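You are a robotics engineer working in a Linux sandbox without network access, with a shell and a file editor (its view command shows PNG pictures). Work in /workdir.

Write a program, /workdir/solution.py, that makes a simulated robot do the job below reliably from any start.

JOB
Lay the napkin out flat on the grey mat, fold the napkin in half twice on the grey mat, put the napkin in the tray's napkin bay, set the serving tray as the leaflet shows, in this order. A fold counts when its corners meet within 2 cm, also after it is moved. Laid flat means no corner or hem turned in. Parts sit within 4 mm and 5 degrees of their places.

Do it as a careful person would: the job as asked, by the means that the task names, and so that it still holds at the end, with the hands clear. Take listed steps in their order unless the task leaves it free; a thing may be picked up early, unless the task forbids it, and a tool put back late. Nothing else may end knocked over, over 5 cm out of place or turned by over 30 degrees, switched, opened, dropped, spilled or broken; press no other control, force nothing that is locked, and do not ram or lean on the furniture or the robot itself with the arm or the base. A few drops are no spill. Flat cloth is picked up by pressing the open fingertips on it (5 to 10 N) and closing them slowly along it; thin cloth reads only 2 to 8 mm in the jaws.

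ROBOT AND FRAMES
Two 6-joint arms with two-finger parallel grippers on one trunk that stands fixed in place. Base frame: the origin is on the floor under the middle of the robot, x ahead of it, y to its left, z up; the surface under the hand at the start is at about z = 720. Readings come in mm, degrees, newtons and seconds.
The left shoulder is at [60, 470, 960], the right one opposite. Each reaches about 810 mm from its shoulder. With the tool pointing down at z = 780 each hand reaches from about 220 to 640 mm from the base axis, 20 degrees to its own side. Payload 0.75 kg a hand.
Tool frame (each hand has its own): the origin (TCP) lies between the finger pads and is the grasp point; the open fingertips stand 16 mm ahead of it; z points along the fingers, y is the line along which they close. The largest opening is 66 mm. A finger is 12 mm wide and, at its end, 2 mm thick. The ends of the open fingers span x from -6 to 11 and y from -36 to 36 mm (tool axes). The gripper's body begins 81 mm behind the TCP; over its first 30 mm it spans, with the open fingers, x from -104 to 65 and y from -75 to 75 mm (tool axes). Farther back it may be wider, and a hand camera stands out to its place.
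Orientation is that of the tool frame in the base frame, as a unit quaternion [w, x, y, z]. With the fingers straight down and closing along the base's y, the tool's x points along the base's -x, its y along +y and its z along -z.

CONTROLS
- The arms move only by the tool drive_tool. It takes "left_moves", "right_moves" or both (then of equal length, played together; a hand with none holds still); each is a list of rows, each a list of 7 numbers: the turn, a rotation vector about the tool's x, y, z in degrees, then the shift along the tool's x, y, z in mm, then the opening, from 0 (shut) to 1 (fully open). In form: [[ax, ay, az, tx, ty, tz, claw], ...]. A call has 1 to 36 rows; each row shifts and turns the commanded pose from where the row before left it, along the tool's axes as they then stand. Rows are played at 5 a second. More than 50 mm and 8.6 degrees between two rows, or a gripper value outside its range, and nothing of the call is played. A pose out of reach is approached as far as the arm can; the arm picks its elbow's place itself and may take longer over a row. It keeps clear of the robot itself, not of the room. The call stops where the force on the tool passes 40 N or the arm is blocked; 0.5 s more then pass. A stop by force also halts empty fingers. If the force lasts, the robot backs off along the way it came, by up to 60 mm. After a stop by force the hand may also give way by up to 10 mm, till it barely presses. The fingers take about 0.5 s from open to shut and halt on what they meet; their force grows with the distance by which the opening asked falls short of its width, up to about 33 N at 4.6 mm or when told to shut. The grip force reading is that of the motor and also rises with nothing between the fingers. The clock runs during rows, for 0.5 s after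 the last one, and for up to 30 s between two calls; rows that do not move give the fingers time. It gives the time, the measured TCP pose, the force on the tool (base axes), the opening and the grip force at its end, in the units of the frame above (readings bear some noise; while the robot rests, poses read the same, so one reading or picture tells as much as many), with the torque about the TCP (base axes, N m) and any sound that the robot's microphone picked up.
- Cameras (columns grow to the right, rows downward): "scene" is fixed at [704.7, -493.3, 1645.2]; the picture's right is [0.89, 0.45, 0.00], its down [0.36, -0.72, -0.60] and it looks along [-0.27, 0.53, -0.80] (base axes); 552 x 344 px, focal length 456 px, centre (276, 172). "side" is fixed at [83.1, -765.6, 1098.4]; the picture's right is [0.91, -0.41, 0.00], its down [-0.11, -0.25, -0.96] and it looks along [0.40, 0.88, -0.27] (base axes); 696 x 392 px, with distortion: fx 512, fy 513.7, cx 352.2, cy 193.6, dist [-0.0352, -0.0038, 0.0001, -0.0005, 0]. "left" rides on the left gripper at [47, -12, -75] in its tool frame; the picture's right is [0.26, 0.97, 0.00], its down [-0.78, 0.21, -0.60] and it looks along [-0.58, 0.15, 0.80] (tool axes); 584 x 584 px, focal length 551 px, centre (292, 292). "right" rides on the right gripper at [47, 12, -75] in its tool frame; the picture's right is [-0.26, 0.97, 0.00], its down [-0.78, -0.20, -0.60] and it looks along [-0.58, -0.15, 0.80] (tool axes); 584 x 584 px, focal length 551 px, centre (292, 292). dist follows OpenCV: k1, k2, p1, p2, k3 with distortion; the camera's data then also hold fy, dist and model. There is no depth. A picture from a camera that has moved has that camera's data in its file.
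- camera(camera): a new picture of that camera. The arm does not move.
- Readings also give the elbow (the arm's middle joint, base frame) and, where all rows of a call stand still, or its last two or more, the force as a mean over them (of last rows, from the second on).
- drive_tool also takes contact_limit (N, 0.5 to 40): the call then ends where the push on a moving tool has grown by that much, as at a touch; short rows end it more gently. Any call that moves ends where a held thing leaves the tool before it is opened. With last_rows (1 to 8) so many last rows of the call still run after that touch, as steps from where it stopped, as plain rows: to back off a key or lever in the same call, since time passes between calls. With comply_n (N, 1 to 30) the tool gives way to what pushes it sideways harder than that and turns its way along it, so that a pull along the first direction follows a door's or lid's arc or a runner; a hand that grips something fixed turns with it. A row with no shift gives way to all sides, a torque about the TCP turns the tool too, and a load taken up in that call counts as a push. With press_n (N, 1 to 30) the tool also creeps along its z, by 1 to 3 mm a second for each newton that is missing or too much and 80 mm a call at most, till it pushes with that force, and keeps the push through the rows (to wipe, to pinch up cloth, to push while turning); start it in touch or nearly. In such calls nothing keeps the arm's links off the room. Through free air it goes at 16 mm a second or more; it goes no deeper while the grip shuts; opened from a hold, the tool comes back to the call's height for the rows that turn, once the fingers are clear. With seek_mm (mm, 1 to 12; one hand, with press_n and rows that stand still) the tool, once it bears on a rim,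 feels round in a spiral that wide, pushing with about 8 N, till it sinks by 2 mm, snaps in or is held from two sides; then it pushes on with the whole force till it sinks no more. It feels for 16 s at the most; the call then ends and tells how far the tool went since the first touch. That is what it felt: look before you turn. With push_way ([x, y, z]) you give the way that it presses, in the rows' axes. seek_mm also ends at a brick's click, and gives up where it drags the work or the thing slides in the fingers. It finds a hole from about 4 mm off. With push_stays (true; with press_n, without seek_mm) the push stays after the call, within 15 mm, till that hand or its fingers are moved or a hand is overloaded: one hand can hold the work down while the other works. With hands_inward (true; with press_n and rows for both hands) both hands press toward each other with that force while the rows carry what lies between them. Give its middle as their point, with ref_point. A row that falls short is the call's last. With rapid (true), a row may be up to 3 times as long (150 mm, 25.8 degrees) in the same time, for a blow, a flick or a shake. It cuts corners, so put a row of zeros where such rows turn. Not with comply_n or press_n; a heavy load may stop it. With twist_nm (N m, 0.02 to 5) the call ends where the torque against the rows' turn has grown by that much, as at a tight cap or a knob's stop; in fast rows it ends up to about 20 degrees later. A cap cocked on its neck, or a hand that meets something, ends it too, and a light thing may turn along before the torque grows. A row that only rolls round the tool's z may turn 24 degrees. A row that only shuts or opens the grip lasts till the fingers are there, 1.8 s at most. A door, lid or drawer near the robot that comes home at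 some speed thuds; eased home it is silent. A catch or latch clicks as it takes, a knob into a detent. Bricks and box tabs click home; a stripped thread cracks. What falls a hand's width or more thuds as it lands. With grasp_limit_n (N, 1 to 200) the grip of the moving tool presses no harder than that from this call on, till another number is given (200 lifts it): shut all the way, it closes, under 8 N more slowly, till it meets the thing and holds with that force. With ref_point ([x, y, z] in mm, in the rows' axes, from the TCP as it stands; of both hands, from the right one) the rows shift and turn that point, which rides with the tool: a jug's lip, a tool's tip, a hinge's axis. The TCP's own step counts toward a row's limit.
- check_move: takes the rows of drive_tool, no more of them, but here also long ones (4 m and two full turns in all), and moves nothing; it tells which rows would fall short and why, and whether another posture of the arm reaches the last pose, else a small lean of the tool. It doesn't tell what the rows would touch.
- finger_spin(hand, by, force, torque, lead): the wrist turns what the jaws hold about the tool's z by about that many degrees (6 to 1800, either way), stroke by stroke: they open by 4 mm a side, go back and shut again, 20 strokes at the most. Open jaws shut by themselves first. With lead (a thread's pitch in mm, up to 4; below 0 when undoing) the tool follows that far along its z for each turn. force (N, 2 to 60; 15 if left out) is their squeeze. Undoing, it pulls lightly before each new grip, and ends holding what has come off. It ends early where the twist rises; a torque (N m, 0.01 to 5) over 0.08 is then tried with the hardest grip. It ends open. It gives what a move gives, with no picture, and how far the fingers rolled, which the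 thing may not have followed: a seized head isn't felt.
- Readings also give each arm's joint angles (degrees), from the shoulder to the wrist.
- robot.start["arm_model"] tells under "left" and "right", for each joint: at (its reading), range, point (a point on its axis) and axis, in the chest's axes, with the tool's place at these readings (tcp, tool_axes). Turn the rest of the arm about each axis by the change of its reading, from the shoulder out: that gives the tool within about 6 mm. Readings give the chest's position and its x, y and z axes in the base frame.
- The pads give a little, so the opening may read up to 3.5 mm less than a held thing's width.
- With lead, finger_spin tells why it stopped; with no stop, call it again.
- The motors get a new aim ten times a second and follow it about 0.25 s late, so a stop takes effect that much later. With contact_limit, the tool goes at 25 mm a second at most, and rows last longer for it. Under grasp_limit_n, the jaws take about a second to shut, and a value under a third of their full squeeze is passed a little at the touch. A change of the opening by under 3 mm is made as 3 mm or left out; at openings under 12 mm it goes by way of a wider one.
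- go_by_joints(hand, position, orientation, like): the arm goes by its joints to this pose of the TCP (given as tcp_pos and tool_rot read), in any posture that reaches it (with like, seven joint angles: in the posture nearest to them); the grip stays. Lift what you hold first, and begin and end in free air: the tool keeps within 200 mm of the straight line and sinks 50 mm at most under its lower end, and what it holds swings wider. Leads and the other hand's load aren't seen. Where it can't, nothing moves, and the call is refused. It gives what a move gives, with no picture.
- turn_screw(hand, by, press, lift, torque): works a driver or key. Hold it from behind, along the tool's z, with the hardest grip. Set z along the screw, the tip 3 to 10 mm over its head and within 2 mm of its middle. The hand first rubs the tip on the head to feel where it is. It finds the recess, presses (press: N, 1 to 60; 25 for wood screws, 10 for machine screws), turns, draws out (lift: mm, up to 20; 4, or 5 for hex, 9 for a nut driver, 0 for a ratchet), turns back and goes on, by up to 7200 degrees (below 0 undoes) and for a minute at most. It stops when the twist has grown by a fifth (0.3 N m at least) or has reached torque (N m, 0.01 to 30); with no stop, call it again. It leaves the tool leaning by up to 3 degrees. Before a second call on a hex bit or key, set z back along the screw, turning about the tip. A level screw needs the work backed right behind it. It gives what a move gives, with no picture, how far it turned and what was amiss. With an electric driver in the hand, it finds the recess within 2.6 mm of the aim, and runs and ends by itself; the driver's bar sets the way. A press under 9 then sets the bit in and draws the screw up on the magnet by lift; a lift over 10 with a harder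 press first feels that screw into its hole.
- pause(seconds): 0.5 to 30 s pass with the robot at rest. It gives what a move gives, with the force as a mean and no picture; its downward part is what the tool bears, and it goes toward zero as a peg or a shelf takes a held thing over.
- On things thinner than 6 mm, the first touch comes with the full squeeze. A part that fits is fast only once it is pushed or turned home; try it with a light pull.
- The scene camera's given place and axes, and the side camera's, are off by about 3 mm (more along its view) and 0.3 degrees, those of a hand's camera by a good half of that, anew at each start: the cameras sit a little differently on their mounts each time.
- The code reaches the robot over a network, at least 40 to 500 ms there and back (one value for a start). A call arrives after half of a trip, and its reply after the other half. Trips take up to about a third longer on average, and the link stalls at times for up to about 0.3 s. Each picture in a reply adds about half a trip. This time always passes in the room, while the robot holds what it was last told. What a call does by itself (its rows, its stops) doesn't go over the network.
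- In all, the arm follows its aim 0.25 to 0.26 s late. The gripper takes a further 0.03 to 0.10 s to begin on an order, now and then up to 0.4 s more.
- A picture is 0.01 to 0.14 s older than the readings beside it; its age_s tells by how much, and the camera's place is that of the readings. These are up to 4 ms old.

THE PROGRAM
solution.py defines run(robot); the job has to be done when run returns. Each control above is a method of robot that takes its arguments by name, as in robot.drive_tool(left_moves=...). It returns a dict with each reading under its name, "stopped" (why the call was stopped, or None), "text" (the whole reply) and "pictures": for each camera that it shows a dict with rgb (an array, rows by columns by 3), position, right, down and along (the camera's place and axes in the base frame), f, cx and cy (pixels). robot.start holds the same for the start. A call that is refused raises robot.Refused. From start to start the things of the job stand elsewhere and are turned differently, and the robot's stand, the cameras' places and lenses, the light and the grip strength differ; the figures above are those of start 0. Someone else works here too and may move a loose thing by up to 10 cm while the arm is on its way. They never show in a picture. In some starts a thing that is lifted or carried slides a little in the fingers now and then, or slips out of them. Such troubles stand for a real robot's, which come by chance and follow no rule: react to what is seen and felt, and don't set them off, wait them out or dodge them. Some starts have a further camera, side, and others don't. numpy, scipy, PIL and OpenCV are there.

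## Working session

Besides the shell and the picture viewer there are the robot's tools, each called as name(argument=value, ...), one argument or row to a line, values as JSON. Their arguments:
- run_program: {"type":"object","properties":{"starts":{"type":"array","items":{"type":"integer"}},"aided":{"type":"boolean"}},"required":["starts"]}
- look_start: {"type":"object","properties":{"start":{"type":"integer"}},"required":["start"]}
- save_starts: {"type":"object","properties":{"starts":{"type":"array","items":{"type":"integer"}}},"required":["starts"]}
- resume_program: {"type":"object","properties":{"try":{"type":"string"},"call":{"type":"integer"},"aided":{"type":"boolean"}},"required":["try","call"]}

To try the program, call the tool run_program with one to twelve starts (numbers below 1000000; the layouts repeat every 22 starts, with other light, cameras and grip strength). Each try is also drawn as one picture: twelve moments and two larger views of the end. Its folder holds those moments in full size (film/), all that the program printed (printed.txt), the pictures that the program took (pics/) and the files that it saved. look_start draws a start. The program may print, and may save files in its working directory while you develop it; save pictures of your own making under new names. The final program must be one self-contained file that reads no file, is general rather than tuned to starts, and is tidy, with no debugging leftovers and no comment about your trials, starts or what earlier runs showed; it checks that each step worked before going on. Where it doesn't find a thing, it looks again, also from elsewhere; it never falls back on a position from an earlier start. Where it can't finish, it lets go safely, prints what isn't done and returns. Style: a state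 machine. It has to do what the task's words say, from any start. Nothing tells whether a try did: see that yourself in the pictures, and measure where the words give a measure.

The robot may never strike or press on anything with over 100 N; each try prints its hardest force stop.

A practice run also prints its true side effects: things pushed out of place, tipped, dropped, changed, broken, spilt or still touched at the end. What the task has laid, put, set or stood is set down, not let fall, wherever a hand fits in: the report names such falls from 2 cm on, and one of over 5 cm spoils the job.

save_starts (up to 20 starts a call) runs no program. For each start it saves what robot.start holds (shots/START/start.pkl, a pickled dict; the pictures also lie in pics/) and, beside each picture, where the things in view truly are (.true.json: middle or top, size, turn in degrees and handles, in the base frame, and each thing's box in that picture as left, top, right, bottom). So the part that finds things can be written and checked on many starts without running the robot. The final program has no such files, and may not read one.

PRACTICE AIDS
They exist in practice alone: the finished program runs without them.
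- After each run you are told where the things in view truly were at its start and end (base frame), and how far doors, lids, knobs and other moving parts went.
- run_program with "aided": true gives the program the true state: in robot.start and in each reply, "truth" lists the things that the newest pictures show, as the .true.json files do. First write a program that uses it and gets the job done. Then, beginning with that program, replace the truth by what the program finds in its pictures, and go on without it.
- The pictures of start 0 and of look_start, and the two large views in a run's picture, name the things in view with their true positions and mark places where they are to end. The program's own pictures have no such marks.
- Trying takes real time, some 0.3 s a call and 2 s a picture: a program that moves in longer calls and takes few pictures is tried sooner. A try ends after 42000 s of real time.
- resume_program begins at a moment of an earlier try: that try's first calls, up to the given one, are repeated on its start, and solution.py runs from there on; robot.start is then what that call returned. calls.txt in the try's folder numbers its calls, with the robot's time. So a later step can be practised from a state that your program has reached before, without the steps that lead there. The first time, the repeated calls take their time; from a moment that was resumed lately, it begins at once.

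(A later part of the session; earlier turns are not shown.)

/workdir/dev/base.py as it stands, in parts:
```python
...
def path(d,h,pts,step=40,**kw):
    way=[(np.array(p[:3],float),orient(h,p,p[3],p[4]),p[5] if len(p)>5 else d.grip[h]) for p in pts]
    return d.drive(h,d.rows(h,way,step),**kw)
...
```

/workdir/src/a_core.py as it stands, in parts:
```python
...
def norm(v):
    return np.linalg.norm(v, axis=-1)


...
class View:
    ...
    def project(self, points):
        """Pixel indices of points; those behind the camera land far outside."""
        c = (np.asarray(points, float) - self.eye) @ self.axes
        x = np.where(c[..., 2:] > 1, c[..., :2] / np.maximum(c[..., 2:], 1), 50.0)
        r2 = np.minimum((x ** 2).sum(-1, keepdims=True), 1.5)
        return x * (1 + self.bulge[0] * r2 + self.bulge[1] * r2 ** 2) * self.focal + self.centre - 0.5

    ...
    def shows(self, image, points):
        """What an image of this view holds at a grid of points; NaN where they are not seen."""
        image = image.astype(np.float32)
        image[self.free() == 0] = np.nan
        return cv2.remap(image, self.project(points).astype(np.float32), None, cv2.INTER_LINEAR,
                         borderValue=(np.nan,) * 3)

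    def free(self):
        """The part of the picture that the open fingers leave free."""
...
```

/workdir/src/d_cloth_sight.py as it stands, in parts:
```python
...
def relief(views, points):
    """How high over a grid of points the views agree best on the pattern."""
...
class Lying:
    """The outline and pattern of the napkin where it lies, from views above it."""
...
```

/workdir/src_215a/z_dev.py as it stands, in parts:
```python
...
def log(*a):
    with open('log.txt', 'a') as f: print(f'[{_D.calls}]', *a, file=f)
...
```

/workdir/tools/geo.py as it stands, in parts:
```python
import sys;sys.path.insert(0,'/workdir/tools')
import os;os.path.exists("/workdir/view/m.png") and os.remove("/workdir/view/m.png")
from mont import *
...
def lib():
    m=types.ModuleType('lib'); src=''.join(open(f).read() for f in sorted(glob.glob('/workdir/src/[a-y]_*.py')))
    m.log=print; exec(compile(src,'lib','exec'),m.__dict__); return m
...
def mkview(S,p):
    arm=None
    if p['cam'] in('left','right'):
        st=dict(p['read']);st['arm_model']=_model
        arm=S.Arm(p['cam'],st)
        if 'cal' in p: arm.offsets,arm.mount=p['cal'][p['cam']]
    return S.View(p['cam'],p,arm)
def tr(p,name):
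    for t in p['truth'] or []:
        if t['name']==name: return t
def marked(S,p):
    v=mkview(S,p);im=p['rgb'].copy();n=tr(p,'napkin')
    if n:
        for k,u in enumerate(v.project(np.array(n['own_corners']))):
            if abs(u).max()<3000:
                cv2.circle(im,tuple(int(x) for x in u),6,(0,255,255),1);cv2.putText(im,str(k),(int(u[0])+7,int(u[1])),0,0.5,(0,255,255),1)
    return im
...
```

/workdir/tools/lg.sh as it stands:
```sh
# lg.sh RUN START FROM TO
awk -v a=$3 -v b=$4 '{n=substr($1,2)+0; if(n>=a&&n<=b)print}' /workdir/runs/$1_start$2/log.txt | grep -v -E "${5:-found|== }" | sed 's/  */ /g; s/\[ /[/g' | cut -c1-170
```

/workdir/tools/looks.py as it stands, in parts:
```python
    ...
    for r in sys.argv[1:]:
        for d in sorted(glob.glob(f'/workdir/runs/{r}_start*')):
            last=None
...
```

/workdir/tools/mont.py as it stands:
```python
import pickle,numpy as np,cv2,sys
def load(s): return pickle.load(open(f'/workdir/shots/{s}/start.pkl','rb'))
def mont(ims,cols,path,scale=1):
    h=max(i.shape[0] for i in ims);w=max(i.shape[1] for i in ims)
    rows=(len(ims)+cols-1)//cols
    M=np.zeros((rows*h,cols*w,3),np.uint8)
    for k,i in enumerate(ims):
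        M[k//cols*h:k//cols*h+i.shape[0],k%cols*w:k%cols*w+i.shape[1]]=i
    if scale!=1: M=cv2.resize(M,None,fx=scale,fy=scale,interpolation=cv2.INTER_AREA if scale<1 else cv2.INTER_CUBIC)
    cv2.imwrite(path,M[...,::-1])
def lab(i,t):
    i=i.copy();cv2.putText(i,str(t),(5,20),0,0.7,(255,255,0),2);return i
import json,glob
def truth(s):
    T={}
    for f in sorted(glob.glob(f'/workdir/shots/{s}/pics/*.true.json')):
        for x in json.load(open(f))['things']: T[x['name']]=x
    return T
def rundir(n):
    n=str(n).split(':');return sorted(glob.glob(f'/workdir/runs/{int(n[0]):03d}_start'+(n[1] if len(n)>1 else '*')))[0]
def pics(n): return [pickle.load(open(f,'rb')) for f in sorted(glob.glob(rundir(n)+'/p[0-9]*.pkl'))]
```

View /workdir/view/a.png

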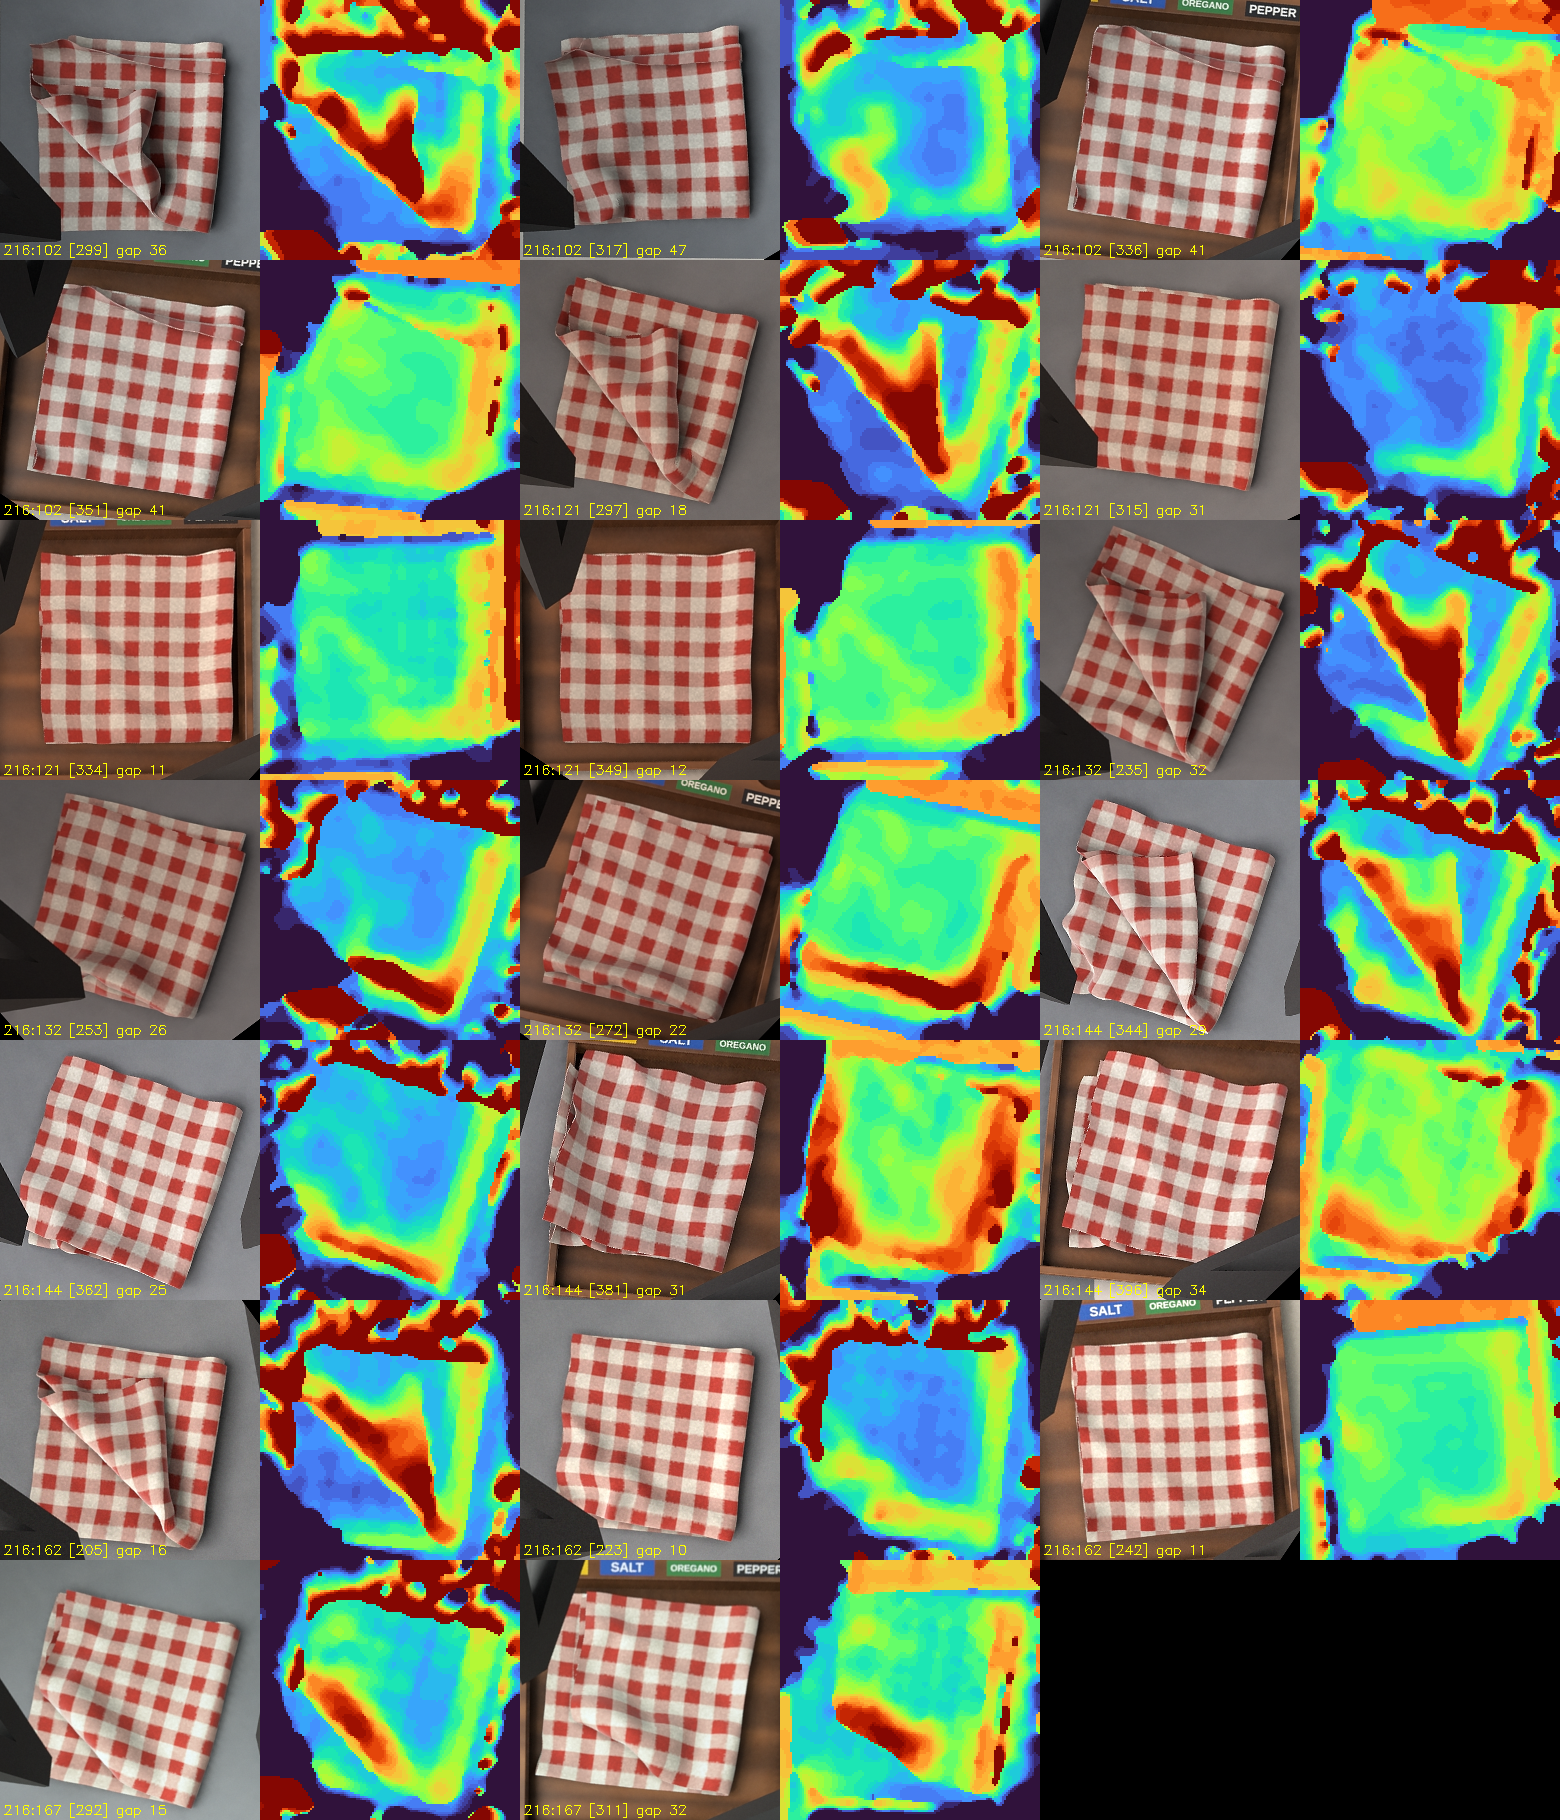

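```bash
cd /workdir && for s in 102 121 125 132 144 162 167; do echo "== $s"; awk '/== spread/{f=1} /== take_end/{f=0} f' runs/216_start$s/log.txt | grep -E "NAP|== " | sed -E 's/NAP.*gaps//; s/t=.*//; s/^\[[0-9]+\] +//' | tr -d '\n' | tr -s ' '; echo; done
```

```text
== 102
== spread seen [352, 357, 352, 354, 518, 482]seen [366, 367, 351, 359, 529, 490]seen [366, 367, 351, 359, 529, 491]seen [372, 369, 358, 359, 531, 500]seen [369, 370, 355, 358, 529, 497]seen [375, 371, 356, 360, 530, 503]== hand_over_hem pinched [375, 376, 323, 360, 522, 491]offered [327, 331, 34, 321, 354, 318]== pinch_hem seen [327, 332, 39, 315, 352, 320]pinched [313, 332, 39, 316, 353, 319]== fold_first hang [38, 370, 50, 365, 380, 359]laid [30, 365, 36, 343, 368, 341]free [30, 364, 36, 343, 368, 341]== settle_strip seen [29, 366, 36, 346, 371, 342]seen [30, 377, 38, 353, 381, 350]
== 121
== spread seen [347, 357, 344, 363, 515, 482]seen [365, 368, 355, 366, 527, 502]seen [367, 369, 356, 366, 528, 503]seen [367, 366, 354, 366, 527, 501]seen [370, 369, 362, 366, 528, 510]== hand_over_hem pinched [372, 375, 328, 366, 519, 500]offered [340, 341, 39, 326, 361, 338]== pinch_hem seen [340, 340, 41, 323, 360, 338]pinched [322, 339, 41, 323, 358, 337]== fold_first hang [11, 366, 40, 365, 373, 359]laid [9, 365, 20, 359, 374, 349]free [7, 363, 19, 355, 370, 348]== settle_strip seen [7, 364, 19, 356, 371, 349]seen [7, 375, 21, 364, 382, 357]
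== 125
== spread seen [350, 371, 351, 365, 518, 499]seen [367, 369, 364, 372, 529, 513]seen [367, 370, 366, 373, 530, 514]seen [371, 373, 371, 374, 530, 523]== hand_over_hem pinched [373, 378, 336, 373, 520, 512]offered [342, 351, 23, 335, 356, 348]== pinch_hem seen [342, 353, 25, 331, 355, 347]pinched [321, 351, 27, 329, 353, 347]== fold_first hang [10, 373, 33, 373, 378, 369]laid [6, 362, 53, 369, 368, 363]free [6, 359, 52, 364, 366, 358]== settle_strip seen [5, 360, 52, 366, 366, 360]seen [6, 377, 13, 373, 383, 367]seen [6, 376, 12, 374, 382, 368]
== 132
== spread seen [352, 340, 348, 333, 514, 456]seen [368, 363, 371, 369, 528, 513]seen [372, 366, 374, 372, 530, 520]seen [372, 367, 376, 373, 529, 523]== hand_over_hem pinched [373, 373, 339, 374, 519, 512]offered [333, 341, 29, 348, 376, 329]== pinch_hem seen [332, 353, 11, 337, 347, 344]pinched [316, 353, 11, 334, 345, 344]== fold_first hang [25, 361, 12, 371, 376, 357]laid [19, 365, 6, 373, 367, 371]free [20, 361, 5, 370, 364, 367]== settle_strip seen [12, 360, 6, 371, 365, 367]seen [13, 365, 5, 372, 371, 366]
== 144
== spread seen [339, 290, 353, 339, 525, 400]seen [367, 334, 349, 353, 524, 468]seen [370, 358, 347, 353, 524, 486]seen [370, 356, 348, 353, 523, 485]seen [370, 356, 348, 350, 523, 484]ear [373, 372, 343, 337, 515, 488]seen [373, 372, 301, 324, 515, 446]seen [370, 369, 351, 363, 521, 505]seen [370, 366, 365, 371, 523, 517]seen [372, 369, 364, 371, 524, 521]seen [371, 367, 369, 373, 524, 523]== hand_over_hem pinched [373, 333, 372, 374, 516, 511]offered [360, 2, 352, 354, 361, 350]== pinch_hem seen [359, 2, 347, 353, 360, 347]pinched [357, 2, 345, 312, 358, 345]== fold_first hang [366, 16, 364, 39, 382, 348]laid [369, 16, 369, 23, 385, 353]free [371, 16, 369, 24, 386, 353]== settle_strip seen [370, 16, 368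, 24, 386, 352]seen [373, 15, 370, 24, 388, 355]
== 162
== spread seen [344, 345, 354, 365, 501, 494]seen [366, 368, 360, 374, 524, 515]seen [367, 370, 360, 376, 525, 516]== hand_over_hem pinched [371, 374, 333, 374, 518, 509]offered [333, 348, 14, 323, 336, 344]== pinch_hem seen [333, 348, 13, 329, 342, 343]pinched [321, 347, 14, 330, 344, 341]== fold_first hang [20, 373, 34, 373, 381, 367]laid [9, 367, 8, 369, 376, 360]free [8, 366, 8, 368, 375, 359]== settle_strip seen [8, 368, 9, 369, 376, 360]seen [9, 373, 8, 375, 382, 366]
== 167
== spread seen [348, 309, 367, 355, 514, 459]seen [368, 353, 366, 363, 524, 502]seen [368, 352, 365, 364, 523, 502]seen [368, 365, 371, 373, 526, 520]seen [368, 364, 371, 373, 524, 520]== hand_over_hem pinched [369, 333, 376, 374, 519, 507]offered [342, 16, 362, 333, 347, 346]== pinch_hem seen [336, 11, 359, 334, 341, 348]pinched [340, 10, 354, 295, 346, 344]== fold_first hang [367, 16, 372, 22, 377, 363]laid [362, 10, 368, 5, 369, 361]free [361, 6, 371, 6, 367, 365]== settle_strip seen [362, 6, 372, 7, 368, 366]seen [368, 6, 377, 6, 373, 372]
```

```bash
cd /workdir && cat > tools/flat.py <<'E'
"""flat.py "run:start ..." which cols: looks in spread with relief (which: all, last, first, ends)"""
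import sys;sys.path.insert(0,'/workdir/tools')
from geo import *
import warnings;warnings.simplefilter('ignore')
S=lib();ims=[]
ids=[r if ':' in r else r+':'+d.split('start')[1] for r in sys.argv[1].split() for d in ([0] if ':' in r else sorted(glob.glob(f'/workdir/runs/{r}_start*')))]
for rid in ids:
    G=[];prev=None
    for p in pics(rid):
        if p['tag']=='down' and p['state']=='spread':
            if G and p['calls']-G[-1][-1][-1]['calls']<=2: G[-1][-1].append(p)
            elif prev=='spread': G[-1].append([p])
            else: G.append([[p]])
        prev=p['state']
    for g in G:
      for P in dict(all=g,last=g[-1:],first=g[:1],ends=[g[min(1,len(g)-1)],g[-1]])[sys.argv[2]]:
        V=[mkview(S,p) for p in P];n=tr(P[-1],'napkin');c=S.Lying(V,721).frame.middle;h=250
        xs=np.arange(c[0]+h,c[0]-h+1,-2.);ys=np.arange(c[1]+h,c[1]-h+1,-2.)
        X=np.stack([*np.meshgrid(xs,ys,indexing='ij'),np.full((h,h),720.)],-1)
        im=np.zeros((h,h,3))*np.nan
        for v in V[::-1]: a=v.shows(v.rgb,X);im=np.where(np.isfinite(a),a,im)
        im=np.nan_to_num(im).astype(np.uint8).copy()
        o=np.array(n['own_corners']) if n else np.zeros((4,3))
        for k,q in enumerate(o): cv2.putText(im,f"{k}:{q[2]-720:.0f}",(int((ys[0]-q[1])/2)-12,int((xs[0]-q[0])/2)),0,0.38,(0,255,255),1)
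        cv2.putText(im,f"{rid} [{P[0]['calls']}] {np.linalg.norm(o[0]-o[2]):.0f} {np.linalg.norm(o[1]-o[3]):.0f} {n and n['lies_open']}",(3,h-6),0,0.42,(255,255,0),1);ims+=[im]
        if len(sys.argv)<5:
            H=S.relief(V[:2],X);ims+=[cv2.applyColorMap(((H+2).clip(0,32)*7.9).astype(np.uint8),cv2.COLORMAP_TURBO)[:,:,::-1].copy()]
mont(ims,int(sys.argv[3]),'/workdir/view/m.png')
E
time python3 tools/flat.py 216 ends 6 x; cp view/m.png view/a.png
```

```text
real	0m15.346s
user	0m14.569s
sys	0m0.475s
```

View /workdir/view/a.png

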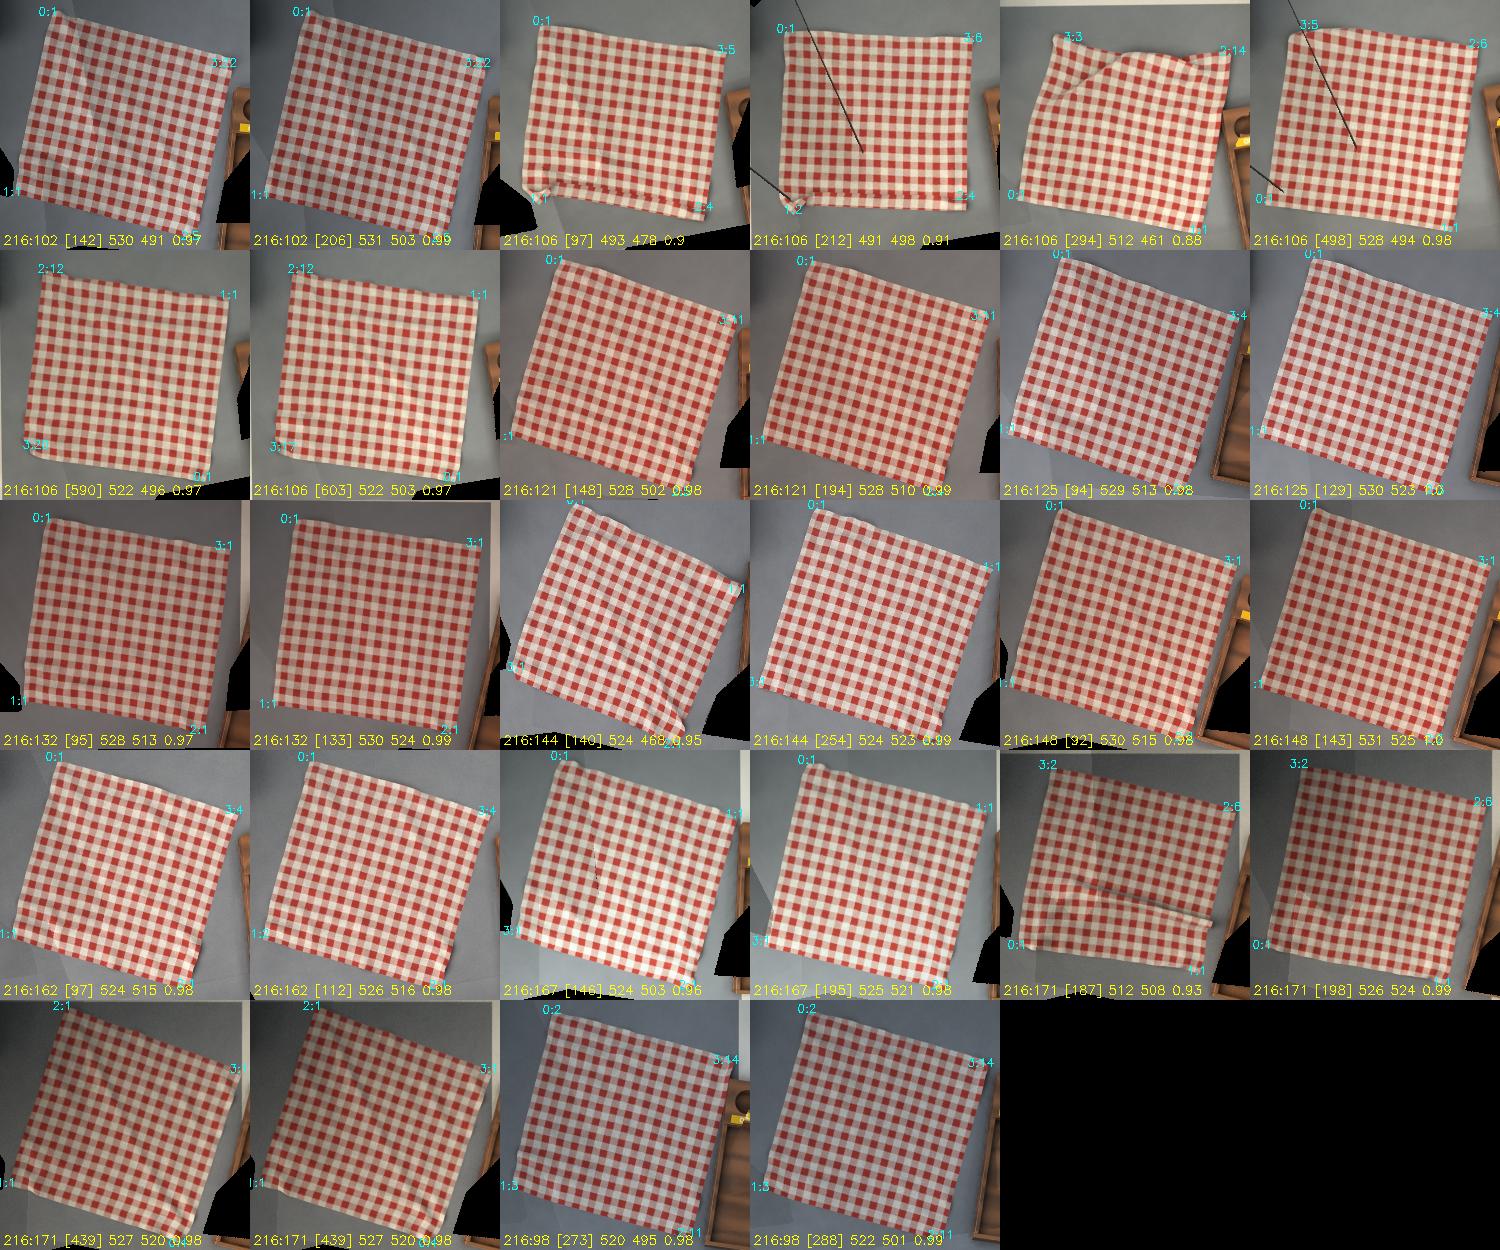

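```bash
cd /workdir && cat > tools/held.py <<'E'
"""held.py RUN: which corner hung at the top and bottom in each hang, and the corners' heights after lay_flat"""
import sys,re,glob,json,numpy as np
for d in sorted(glob.glob(f'/workdir/runs/{sys.argv[1]}_start*'),key=lambda d:int(d.split('start')[1])):
    out=d.split('start')[1]+': ';st='';n=0
    for l in open(d+'/log.txt'):
        m=re.search(r'== (\w+)',l)
        if m:
            if st=='spread': out+=f" -> {(c[:,2]-720).tolist()} d{g[4]-g[5]}"
            st=m[1];n=0;out+={'lift_napkin':' | L','lay_double':' D','take_neighbour':' N'}.get(st,'')
        if '!!' in l: out+='!'
        m=re.search(r'(\w+) NAP (\[\[.*\]\]).*gaps (.*)',l)
        if m:
            c=np.array(json.loads(m[2]));g=json.loads(m[3])
            if m[1]=='curtain': o=np.argsort(-c[:,2])[:2];o=o[np.argsort(-c[o,1])];out+=f" F(L{o[0]} R{o[1]})"
        m=re.search(r'grip \[(.*?)\] tip',l)
        if m and st=='take_hem' or m and st=='pass_tip' and not n:
            p=np.array(m[1].split(),float);e=np.linalg.norm(c-p,axis=1);s=f" {'l' if p[1]>0 else 'r'}{e.argmin()}({e.min():.0f})v{c[:,2].argmin()}";n=1
            if st=='take_hem' or p[1]<0: out+=s
    print(out)
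E
python3 tools/held.py 216; python3 tools/held.py 214;  python3 tools/held.py 192; python3 tools/tag.py 216:102,121,98 "lift_napkin pass_tip" "down at!" 300 0 5; cp view/m.png view/a.png
```

```text
98:  | L l0(12)v2 r2(26)v0 l0(22)v2 D N! | L r2(16)v0 l0(16)v2 r2(16)v0 l0(20)v2 D N F(L1 R2) -> [2, 3, 11, 14] d20!!
102:  | L l0(16)v2 r2(32)v0 l0(38)v2 D N F(L1 R2) -> [1, 1, 5, 22] d27
106:  | L l0(20)v2 D N F(L1 R2)! -> [1, 2, 4, 6] d-6 | L l3(26)v1 D N F(L0 R1)! -> [1, 1, 6, 5] d33 | L l2(10)v0 D N F(L3 R0) -> [1, 1, 12, 17] d18
121:  | L l0(42)v2 r2(38)v0 l0(34)v2 D N F(L1 R2) -> [1, 1, 4, 11] d18
125:  | L l0(22)v2 D N F(L1 R2) -> [1, 1, 3, 4] d7!!!
129:  | L l0(14)v2 D N! | L r3(23)v1 l1(16)v3 r3(23)v1 l1(19)v3 D N! | L l2(41)v0 D N! | L r2(18)v0 l0(20)v2 D N! | L r0(28)v2 l2(17)v0 D N! | L
132:  | L l0(13)v2 D N F(L1 R2) -> [1, 1, 1, 1] d6
144:  | L l0(35)v2 r2(26)v0 l0(27)v2 D N F(L3 R2) -> [1, 1, 1, 1] d1
148:  | L l0(11)v2 D N F(L1 R2) -> [1, 1, 2, 1] d7!!!!!!!! | L r1(90)v2 l2(18)v0 r0(120)v2 l2(15)v0
162:  | L l0(19)v2 D N F(L1 R2) -> [1, 2, 1, 4] d9
167:  | L l0(26)v2 r2(18)v0 l0(27)v2 D N F(L3 R2) -> [1, 1, 1, 1] d4
171:  | L l0(31)v2 D N! | L l3(65)v1 r1(18)v3 l3(16)v1 D N F(L0 R1) -> [1, 1, 6, 2] d3!!!!! | L l2(29)v0 D N F(L1 R0) -> [4, 1, 1, 1] d7
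44:  | L l0(17)v2 D N F(L1 R2) -> [1, 1, 1, 3] d6!!!!! | L l2(43)v0 r1(134)v3 l2(5)v1 r1(88)v3 l3(10)v1 D N F(L2 R1) -> [1, 1, 2, 18] d0
45:  | L l0(12)v2 D N! | L r3(15)v1 l1(15)v3 D N F(L2 R3) -> [3, 1, 4, 4] d4! -> [11, 1, 4, 3] d-6!!!!! | L l3(38)v2! l0(40)v2
46:  | L l0(19)v2 D N F(L1 R2) -> [1, 2, 1, 2] d7!
47:  | L r2(38)v0 l0(21)v2 D N F(L1 R2) -> [1, 1, 8, 11] d27
48:  | L l0(29)v2 r2(33)v0 l0(23)v2 D N F(L3 R2) -> [1, 1, 1, 1] d1!!
49:  | L l0(27)v2 D N F(L1 R2) -> [1, 1, 8, 4] d9!
72:  | L l0(22)v2 D N F(L1 R2) -> [1, 1, 5, 1] d7!!
73:  | L l0(20)v2 D N F(L1 R2)! l1(101)v3 r3(19)v1 l1(24)v3 D N F(L2 R3) -> [1, 1, 15, 1] d0!!
74:  | L l0(12)v2 D N! | L l1(88)v0 r0(10)v2 l2(11)v0 D N F(L3 R0) -> [9, 1, 8, 1] d-2!!!!! | L l1(14)v2 r2(66)v0 l0(19)v2 r3(117)v1
75:  | L l0(21)v2 D N! | L l1(82)v3 r3(30)v1 l1(22)v3 D N F(L0 R3)! -> [1, 2, 21, 4] d23 | L r2(35)v0 l0(23)v2 D N F(L1 R2)! -> [17, 1, 3, 1] d493 | L l0(70)v2 D N F(L3 R2) -> [1, 31, 1, 1] d52
76:  | L l0(15)v2 D N! | L! | L l1(143)v0 r0(25)v2 l2(5)v0 D N! | L r0(27)v2 l2(18)v0 D N! | L r0(24)v2 l2(22)v0 D N F(L3 R0) -> [3, 1, 1, 1] d-1
77:  | L l0(22)v2 D N F(L1 R2) -> [1, 2, 2, 1] d9!!!!! | L l2(116)v1 r1(16)v3 l3(24)v1 D N F(L0 R1) -> [1, 1, 13, 1] d-9!!!
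0:  | L l0(24)v2 D N F(L1 R2) -> [1, 1, 1, 2] d6! | L l2(23)v0 D N F(L1 R0) -> [1, 6, 1, 1] d3
1:  | L l0(14)v2 D N! | L l1(95)v3 r3(12)v1 l1(11)v3 D N F(L0 R3)! -> [1, 1, 1, 1] d18 | L l3(43)v1 D N F(L0 R1) -> [1, 1, 1, 12] d12
2:  | L l0(32)v2 D N F(L1 R2) -> [3, 1, 6, 1] d5! | L l2(18)v0 D N F(L1 R0) -> [1, 8, 1, 1] d2 | L l1(113)v0
3:  | L l0(20)v2 D N F(L1 R2) -> [2, 1, 1, 1] d6 | L l0(121)v2 r2(17)v0 l0(20)v2 D N F(L1 R2)! -> [9, 1, 19, 1] d488 | L l2(43)v0
4:  | L r2(40)v0 l0(24)v2 D N F(L1 R2) -> [1, 1, 9, 10] d19 | L! | L r2(11)v0
5:  | L l0(17)v2 D N F(L1 R2) -> [1, 1, 2, 5] d6!! -> [1, 1, 7, 10] d62 | L l3(140)v0 r0(41)v2 l2(13)v0 D N F(L1 R0) -> [1, 4, 1, 1] d0 | L
6:  | L r2(36)v0 l0(32)v2 D N F(L1 R2)! -> [1, 1, 1, 18] d36 | L! | L l2(26)v0 D N F(L1 R0)! -> [5, 1, 1, 1] d36 | L! | L l0(30)v2 D N
8:  | L l0(18)v2 D N! | L r0(13)v2 l2(12)v0! l2(11)v0 D N F(L3 R0) -> [1, 1, 1, 2] d5 | L
10:  | L l0(17)v2 r2(15)v0 l0(27)v2 D N F(L3 R2) -> [1, 1, 1, 1] d1!! -> [1, 7, 11, 1] d33 | L l2(27)v0 D N! | L! | L l2(34)v0 D N F(L1 R0) -> [1, 1, 1, 1] d5!
12:  | L l0(14)v2 D N! | L! | L! | L l2(25)v0 D N F(L1 R0)! -> [2, 6, 1, 1] d-29 | L! | L l2(37)v0 D N!!!!!!!!!!!!!!!!!!!!!! l3(747)v2! l3(743)v2! l3(742)v2! l3(742)v2!
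17:  | L l0(15)v2 D N F(L1 R2) -> [1, 1, 1, 1] d5 | L! | L r3(69)v0! r3(70)v0! r3(68)v0! r3(69)v0!
19:  | L l0(18)v2 D N F(L3 R2) -> [1, 1, 1, 1] d6!! -> [1, 7, 7, 1] d53 | L l2(39)v0 r0(24)v2 l2(6)v0 D N F(L1 R0)! -> [1, 1, 1, 1] d25 | L l0(40)v2 D N F(L1 R2)
```

View /workdir/view/a.png

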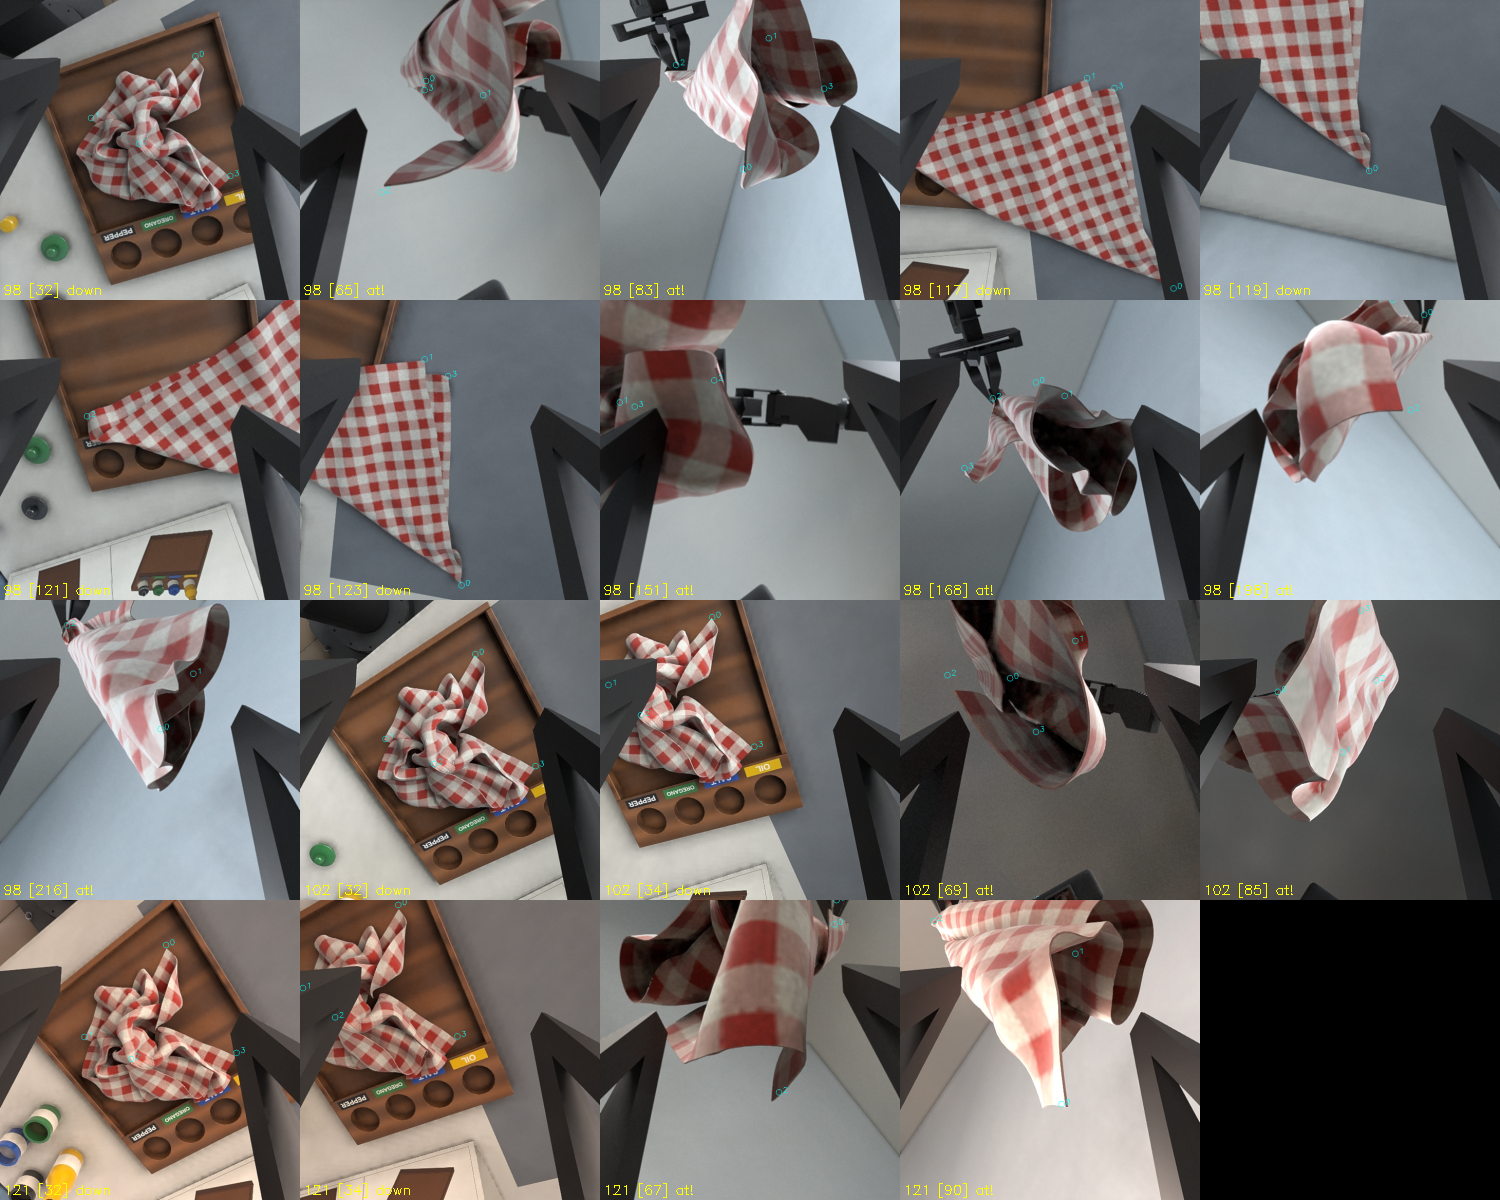

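```bash
cd /workdir && cat > tools/ears.py <<'E'
"""ears.py "run:start:corner:from:to ..." cols: close-ups of a corner in the looks of spread"""
import sys;sys.path.insert(0,'/workdir/tools')
from geo import *
S=lib();ims=[];N=190
for a in sys.argv[1].split():
    r,s,k,lo,hi=map(int,a.split(':'));last=-9
    for p in pics(f'{r}:{s}'):
        n=tr(p,'napkin')
        if p['cam']=='left' and p['state']=='spread' and lo<=p['calls']<=hi and n:
            v=mkview(S,p);c=np.array(n['own_corners'][k],float);u=v.project(c);rad=55*551/np.linalg.norm(c-v.eye)
            if p['tag']=='down' and (p['calls']-last<5 or u.min()<25 or u.max()>560 or not v.free()[int(u[1]),int(u[0])]): continue
            last=p['calls']
            im=cv2.warpAffine(p['rgb'],np.array([[N/2/rad,0,N/2-u[0]*N/2/rad],[0,N/2/rad,N/2-u[1]*N/2/rad]]),(N,N),flags=cv2.INTER_CUBIC)
            cv2.putText(im,f"{s} [{p['calls']}] {p['tag']} z{c[2]-720:.0f}",(3,N-6),0,0.42,(255,255,0),1);ims.append(im)
mont(ims,int(sys.argv[2]),'/workdir/view/m.png')
E
python3 tools/ears.py "216:106:3:280:620 216:102:3:130:160 216:121:3:130:160 216:144:2:150:260 214:75:2:0:420" 8; cp view/m.png view/a.png; sh tools/lg.sh 216 106 280 515 | grep -E "sides|ear [0-9]|pull" | cut -c1-110
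```

```text
[339] sides [378.8 378.2 357. 351.9] cuts [6. 3. 4. 6.] diagonals 501 535
[339] pull [616. 668. 721.] [41. 28.6 0. ]
[346] pull [341. 474.6 721. ] [-41. -28.6 0. ]
[376] sides [375.5 385. 363.4 352.4] cuts [6. 3. 5. 6.] diagonals 518 525
[376] pull [596. 386. 721.] [43.9 -66.9 0. ]
[415] sides [379.6 369.9 369.5 355.1] cuts [6. 4. 10. 6.] diagonals 505 537
[415] pull [620. 660. 721.] [40.1 29.9 0. ]
[422] pull [354.1 461.9 721. ] [-40.1 -29.9 0. ]
[437] sides [380.2 386.1 380.7 353.8] cuts [5. 6. 5. 6.] diagonals 524 536
[437] pull [602. 372. 721.] [43.6 -67.1 0. ]
[476] sides [381.3 372.7 376.3 355.6] cuts [7. 5. 8. 6.] diagonals 510 540
[476] pull [324. 418. 721.] [-61.7 -50.9 0. ]
[504] sides [382.2 379.5 381.3 360.8] cuts [7. 5. 16. 3.] diagonals 526 537
[504] ear 2 1
```

View /workdir/view/a.png

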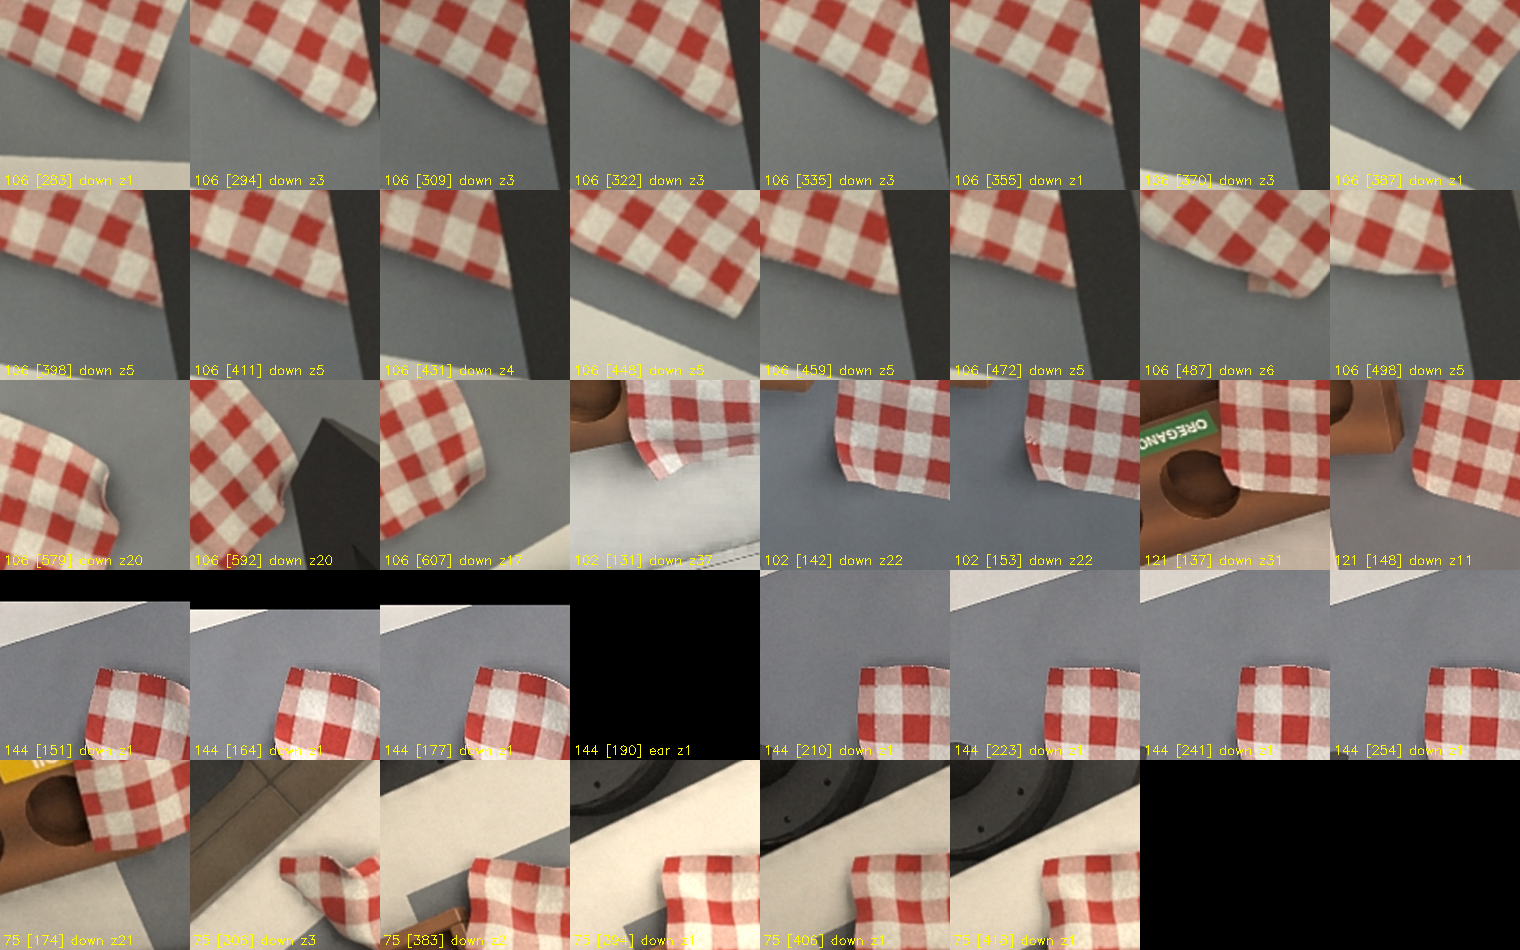

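```bash
cd /workdir && for s in 106 102 144; do echo == $s; grep -B3 "sides" runs/216_start$s/log.txt | grep -E "NAP|sides" | sed -E 's/NAP (.*) open.*gaps/\1/' | cut -c1-170 | paste - - | tr -s ' ' | cut -c1-240; done
```

```text
== 106
[125] seen [[654, 720, 721], [295, 733, 721], [283, 395, 724], [597, 351, 725]] [359, 338, 317, 373, 493, 486]	[125] sides [377. 348.1 381.6 366.3] cuts [ 6. 5. 9. 26.] diagonals 521 521
[151] seen [[674, 713, 721], [314, 719, 721], [313, 377, 724], [628, 342, 728]] [360, 342, 316, 373, 493, 490]	[151] sides [378.4 349.9 382.2 365.7] cuts [ 5. 4. 7. 26.] diagonals 519 525
[190] seen [[678, 714, 721], [315, 718, 722], [327, 371, 724], [642, 343, 727]] [363, 347, 316, 372, 490, 497]	[190] sides [387.1 349.7 380. 365.2] cuts [ 5. 4. 9. 24.] diagonals 518 530
[216] seen [[645, 728, 721], [283, 715, 722], [310, 369, 724], [627, 355, 726]] [362, 347, 317, 373, 491, 497]	[216] sides [388.8 349.7 380.8 364.4] cuts [ 5. 4. 7. 24.] diagonals 517 533
[339] seen [[336, 779, 721], [264, 414, 721], [621, 345, 734], [659, 660, 723]] [372, 363, 317, 344, 519, 465]	[339] sides [378.8 378.2 357. 351.9] cuts [6. 3. 4. 6.] diagonals 501 535
[376] seen [[351, 776, 721], [269, 417, 721], [635, 350, 729], [680, 673, 723]] [368, 372, 326, 344, 512, 484]	[376] sides [375.5 385. 363.4 352.4] cuts [6. 3. 5. 6.] diagonals 518 525
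[415] seen [[338, 770, 721], [279, 401, 721], [633, 333, 726], [667, 661, 725]] [373, 360, 329, 346, 527, 467]	[415] sides [379.6 369.9 369.5 355.1] cuts [ 6. 4. 10. 6.] diagonals 505 537
[437] seen [[346, 769, 721], [269, 404, 721], [638, 333, 724], [682, 672, 724]] [373, 375, 341, 349, 524, 492]	[437] sides [380.2 386.1 380.7 353.8] cuts [5. 6. 5. 6.] diagonals 524 536
[476] seen [[333, 763, 721], [281, 392, 721], [640, 331, 723], [672, 666, 725]] [374, 364, 336, 352, 529, 477]	[476] sides [381.3 372.7 376.3 355.6] cuts [7. 5. 8. 6.] diagonals 510 540
[504] seen [[297, 768, 721], [240, 397, 721], [607, 341, 726], [645, 680, 725]] [375, 371, 341, 358, 527, 494]	[504] sides [382.2 379.5 381.3 360.8] cuts [ 7. 5. 16. 3.] diagonals 526 537
[594] seen [[254, 395, 721], [619, 344, 721], [671, 708, 732], [318, 738, 740]] [368, 367, 354, 349, 521, 496]	[594] sides [376.7 374.9 379.8 380.6] cuts [ 9. 5. 3. 25.] diagonals 528 541
[607] seen [[254, 395, 721], [619, 344, 721], [671, 708, 732], [314, 744, 737]] [368, 367, 358, 354, 521, 503]	[607] sides [374.1 375.5 379.2 377.4] cuts [ 9. 7. 4. 15.] diagonals 524 541
== 102
[157] seen [[778, 560, 721], [419, 635, 721], [330, 278, 725], [676, 216, 742]] [366, 367, 351, 359, 529, 491]	[157] sides [374.1 372.7 379.4 379.9] cuts [ 4. 11. 7. 6.] diagonals 522 542
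[190] seen [[783, 564, 721], [422, 643, 721], [334, 283, 725], [683, 220, 742]] [369, 370, 355, 358, 529, 497]	[190] sides [377.4 377.8 379. 381.8] cuts [ 4. 11. 7. 5.] diagonals 529 543
[210] seen [[792, 559, 721], [426, 642, 721], [340, 281, 725], [690, 214, 742]] [375, 371, 356, 360, 530, 503]	[210] sides [376.1 378.4 380.2 387.2] cuts [ 4. 12. 7. 6.] diagonals 532 544
== 144
[168] seen [[816, 423, 721], [653, 90, 721], [327, 235, 721], [485, 546, 721]] [370, 356, 348, 353, 523, 485]	[168] sides [369.7 363.3 377.6 376.8] cuts [ 7. 5. 7. 19.] diagonals 514 537
[181] seen [[816, 423, 721], [653, 90, 721], [327, 235, 721], [487, 545, 721]] [370, 356, 348, 350, 523, 484]	[181] sides [368.7 362.2 379.1 374.4] cuts [ 7. 5. 7. 17.] diagonals 512 537
[189] ear [[789, 462, 721], [655, 113, 721], [314, 263, 721], [472, 563, 775]] [373, 372, 343, 337, 515, 488]	[201] seen [[790, 461, 721], [655, 113, 721], [314, 263, 721], [471, 520, 721]] [373, 372, 301, 324, 515, 446]
[201] sides [329. 378.9 380.2 357. ] cuts [ 6. 6. 7. 30.] diagonals 491 529	[225] seen [[810, 431, 721], [684, 83, 721], [338, 204, 721], [458, 549, 721]] [370, 366, 365, 371, 523, 517]
[225] sides [375.2 371.3 379. 375.3] cuts [6. 6. 8. 5.] diagonals 524 537	[258] seen [[812, 434, 721], [688, 84, 721], [341, 204, 721], [458, 554, 721]] [371, 367, 369, 373, 524, 523]
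[258] sides [375.7 372.4 379.1 380.9] cuts [8. 5. 7. 5.] diagonals 529 537	
```

```bash
cd /workdir && python3 tools/tag.py 216:148,167,162,132 "fold_second" "lifted nearly landed" 300 0 3; cp view/m.png view/a.png; python3 tools/tag.py 216:148,167,162,132 "fold_second" "laid2" 300 170 1; cp view/m.png view/b.png; python3 -c "
import cv2,numpy as np
cv2.imwrite('view/a.png',np.hstack([cv2.imread('view/a.png'),cv2.imread('view/b.png')]))"; grep -E "rel |inside|flap" runs/216_start148/log.txt | head -6 | cut -c1-150
```

```text
[231]    rel start (crease,way,up) [[1, 191, -2], [0, 185, -2], [-5, -193, -2], [4, -183, 4]]
[258]    rel start (crease,way,up) [[4, 188, 0], [3, 183, 0], [-9, -190, 0], [3, -181, 1]]
[281]    rel laid (crease,way,up) [[-1, 7, -10], [-1, 1, -10], [-2, -12, 18], [4, 3, 2]]
[290]    rel end (crease,way,up) [[-1, 3, -3], [0, -3, -3], [-4, -2, 9], [5, 2, -3]]
[290]    flap [ 76. 126.   3.] [4, 4, 4, 4, 4, 4, 4, 4, 3, 3, 3, 3, 3, 3, 3, 3, 3, 4, 4, 4, 4, 3, 3, 4, 4, 6, 11, 11, 11, 14, 14, 20, 21, 21, 20, 20, 
[290] == open_flap t=531.3 real=1097
```

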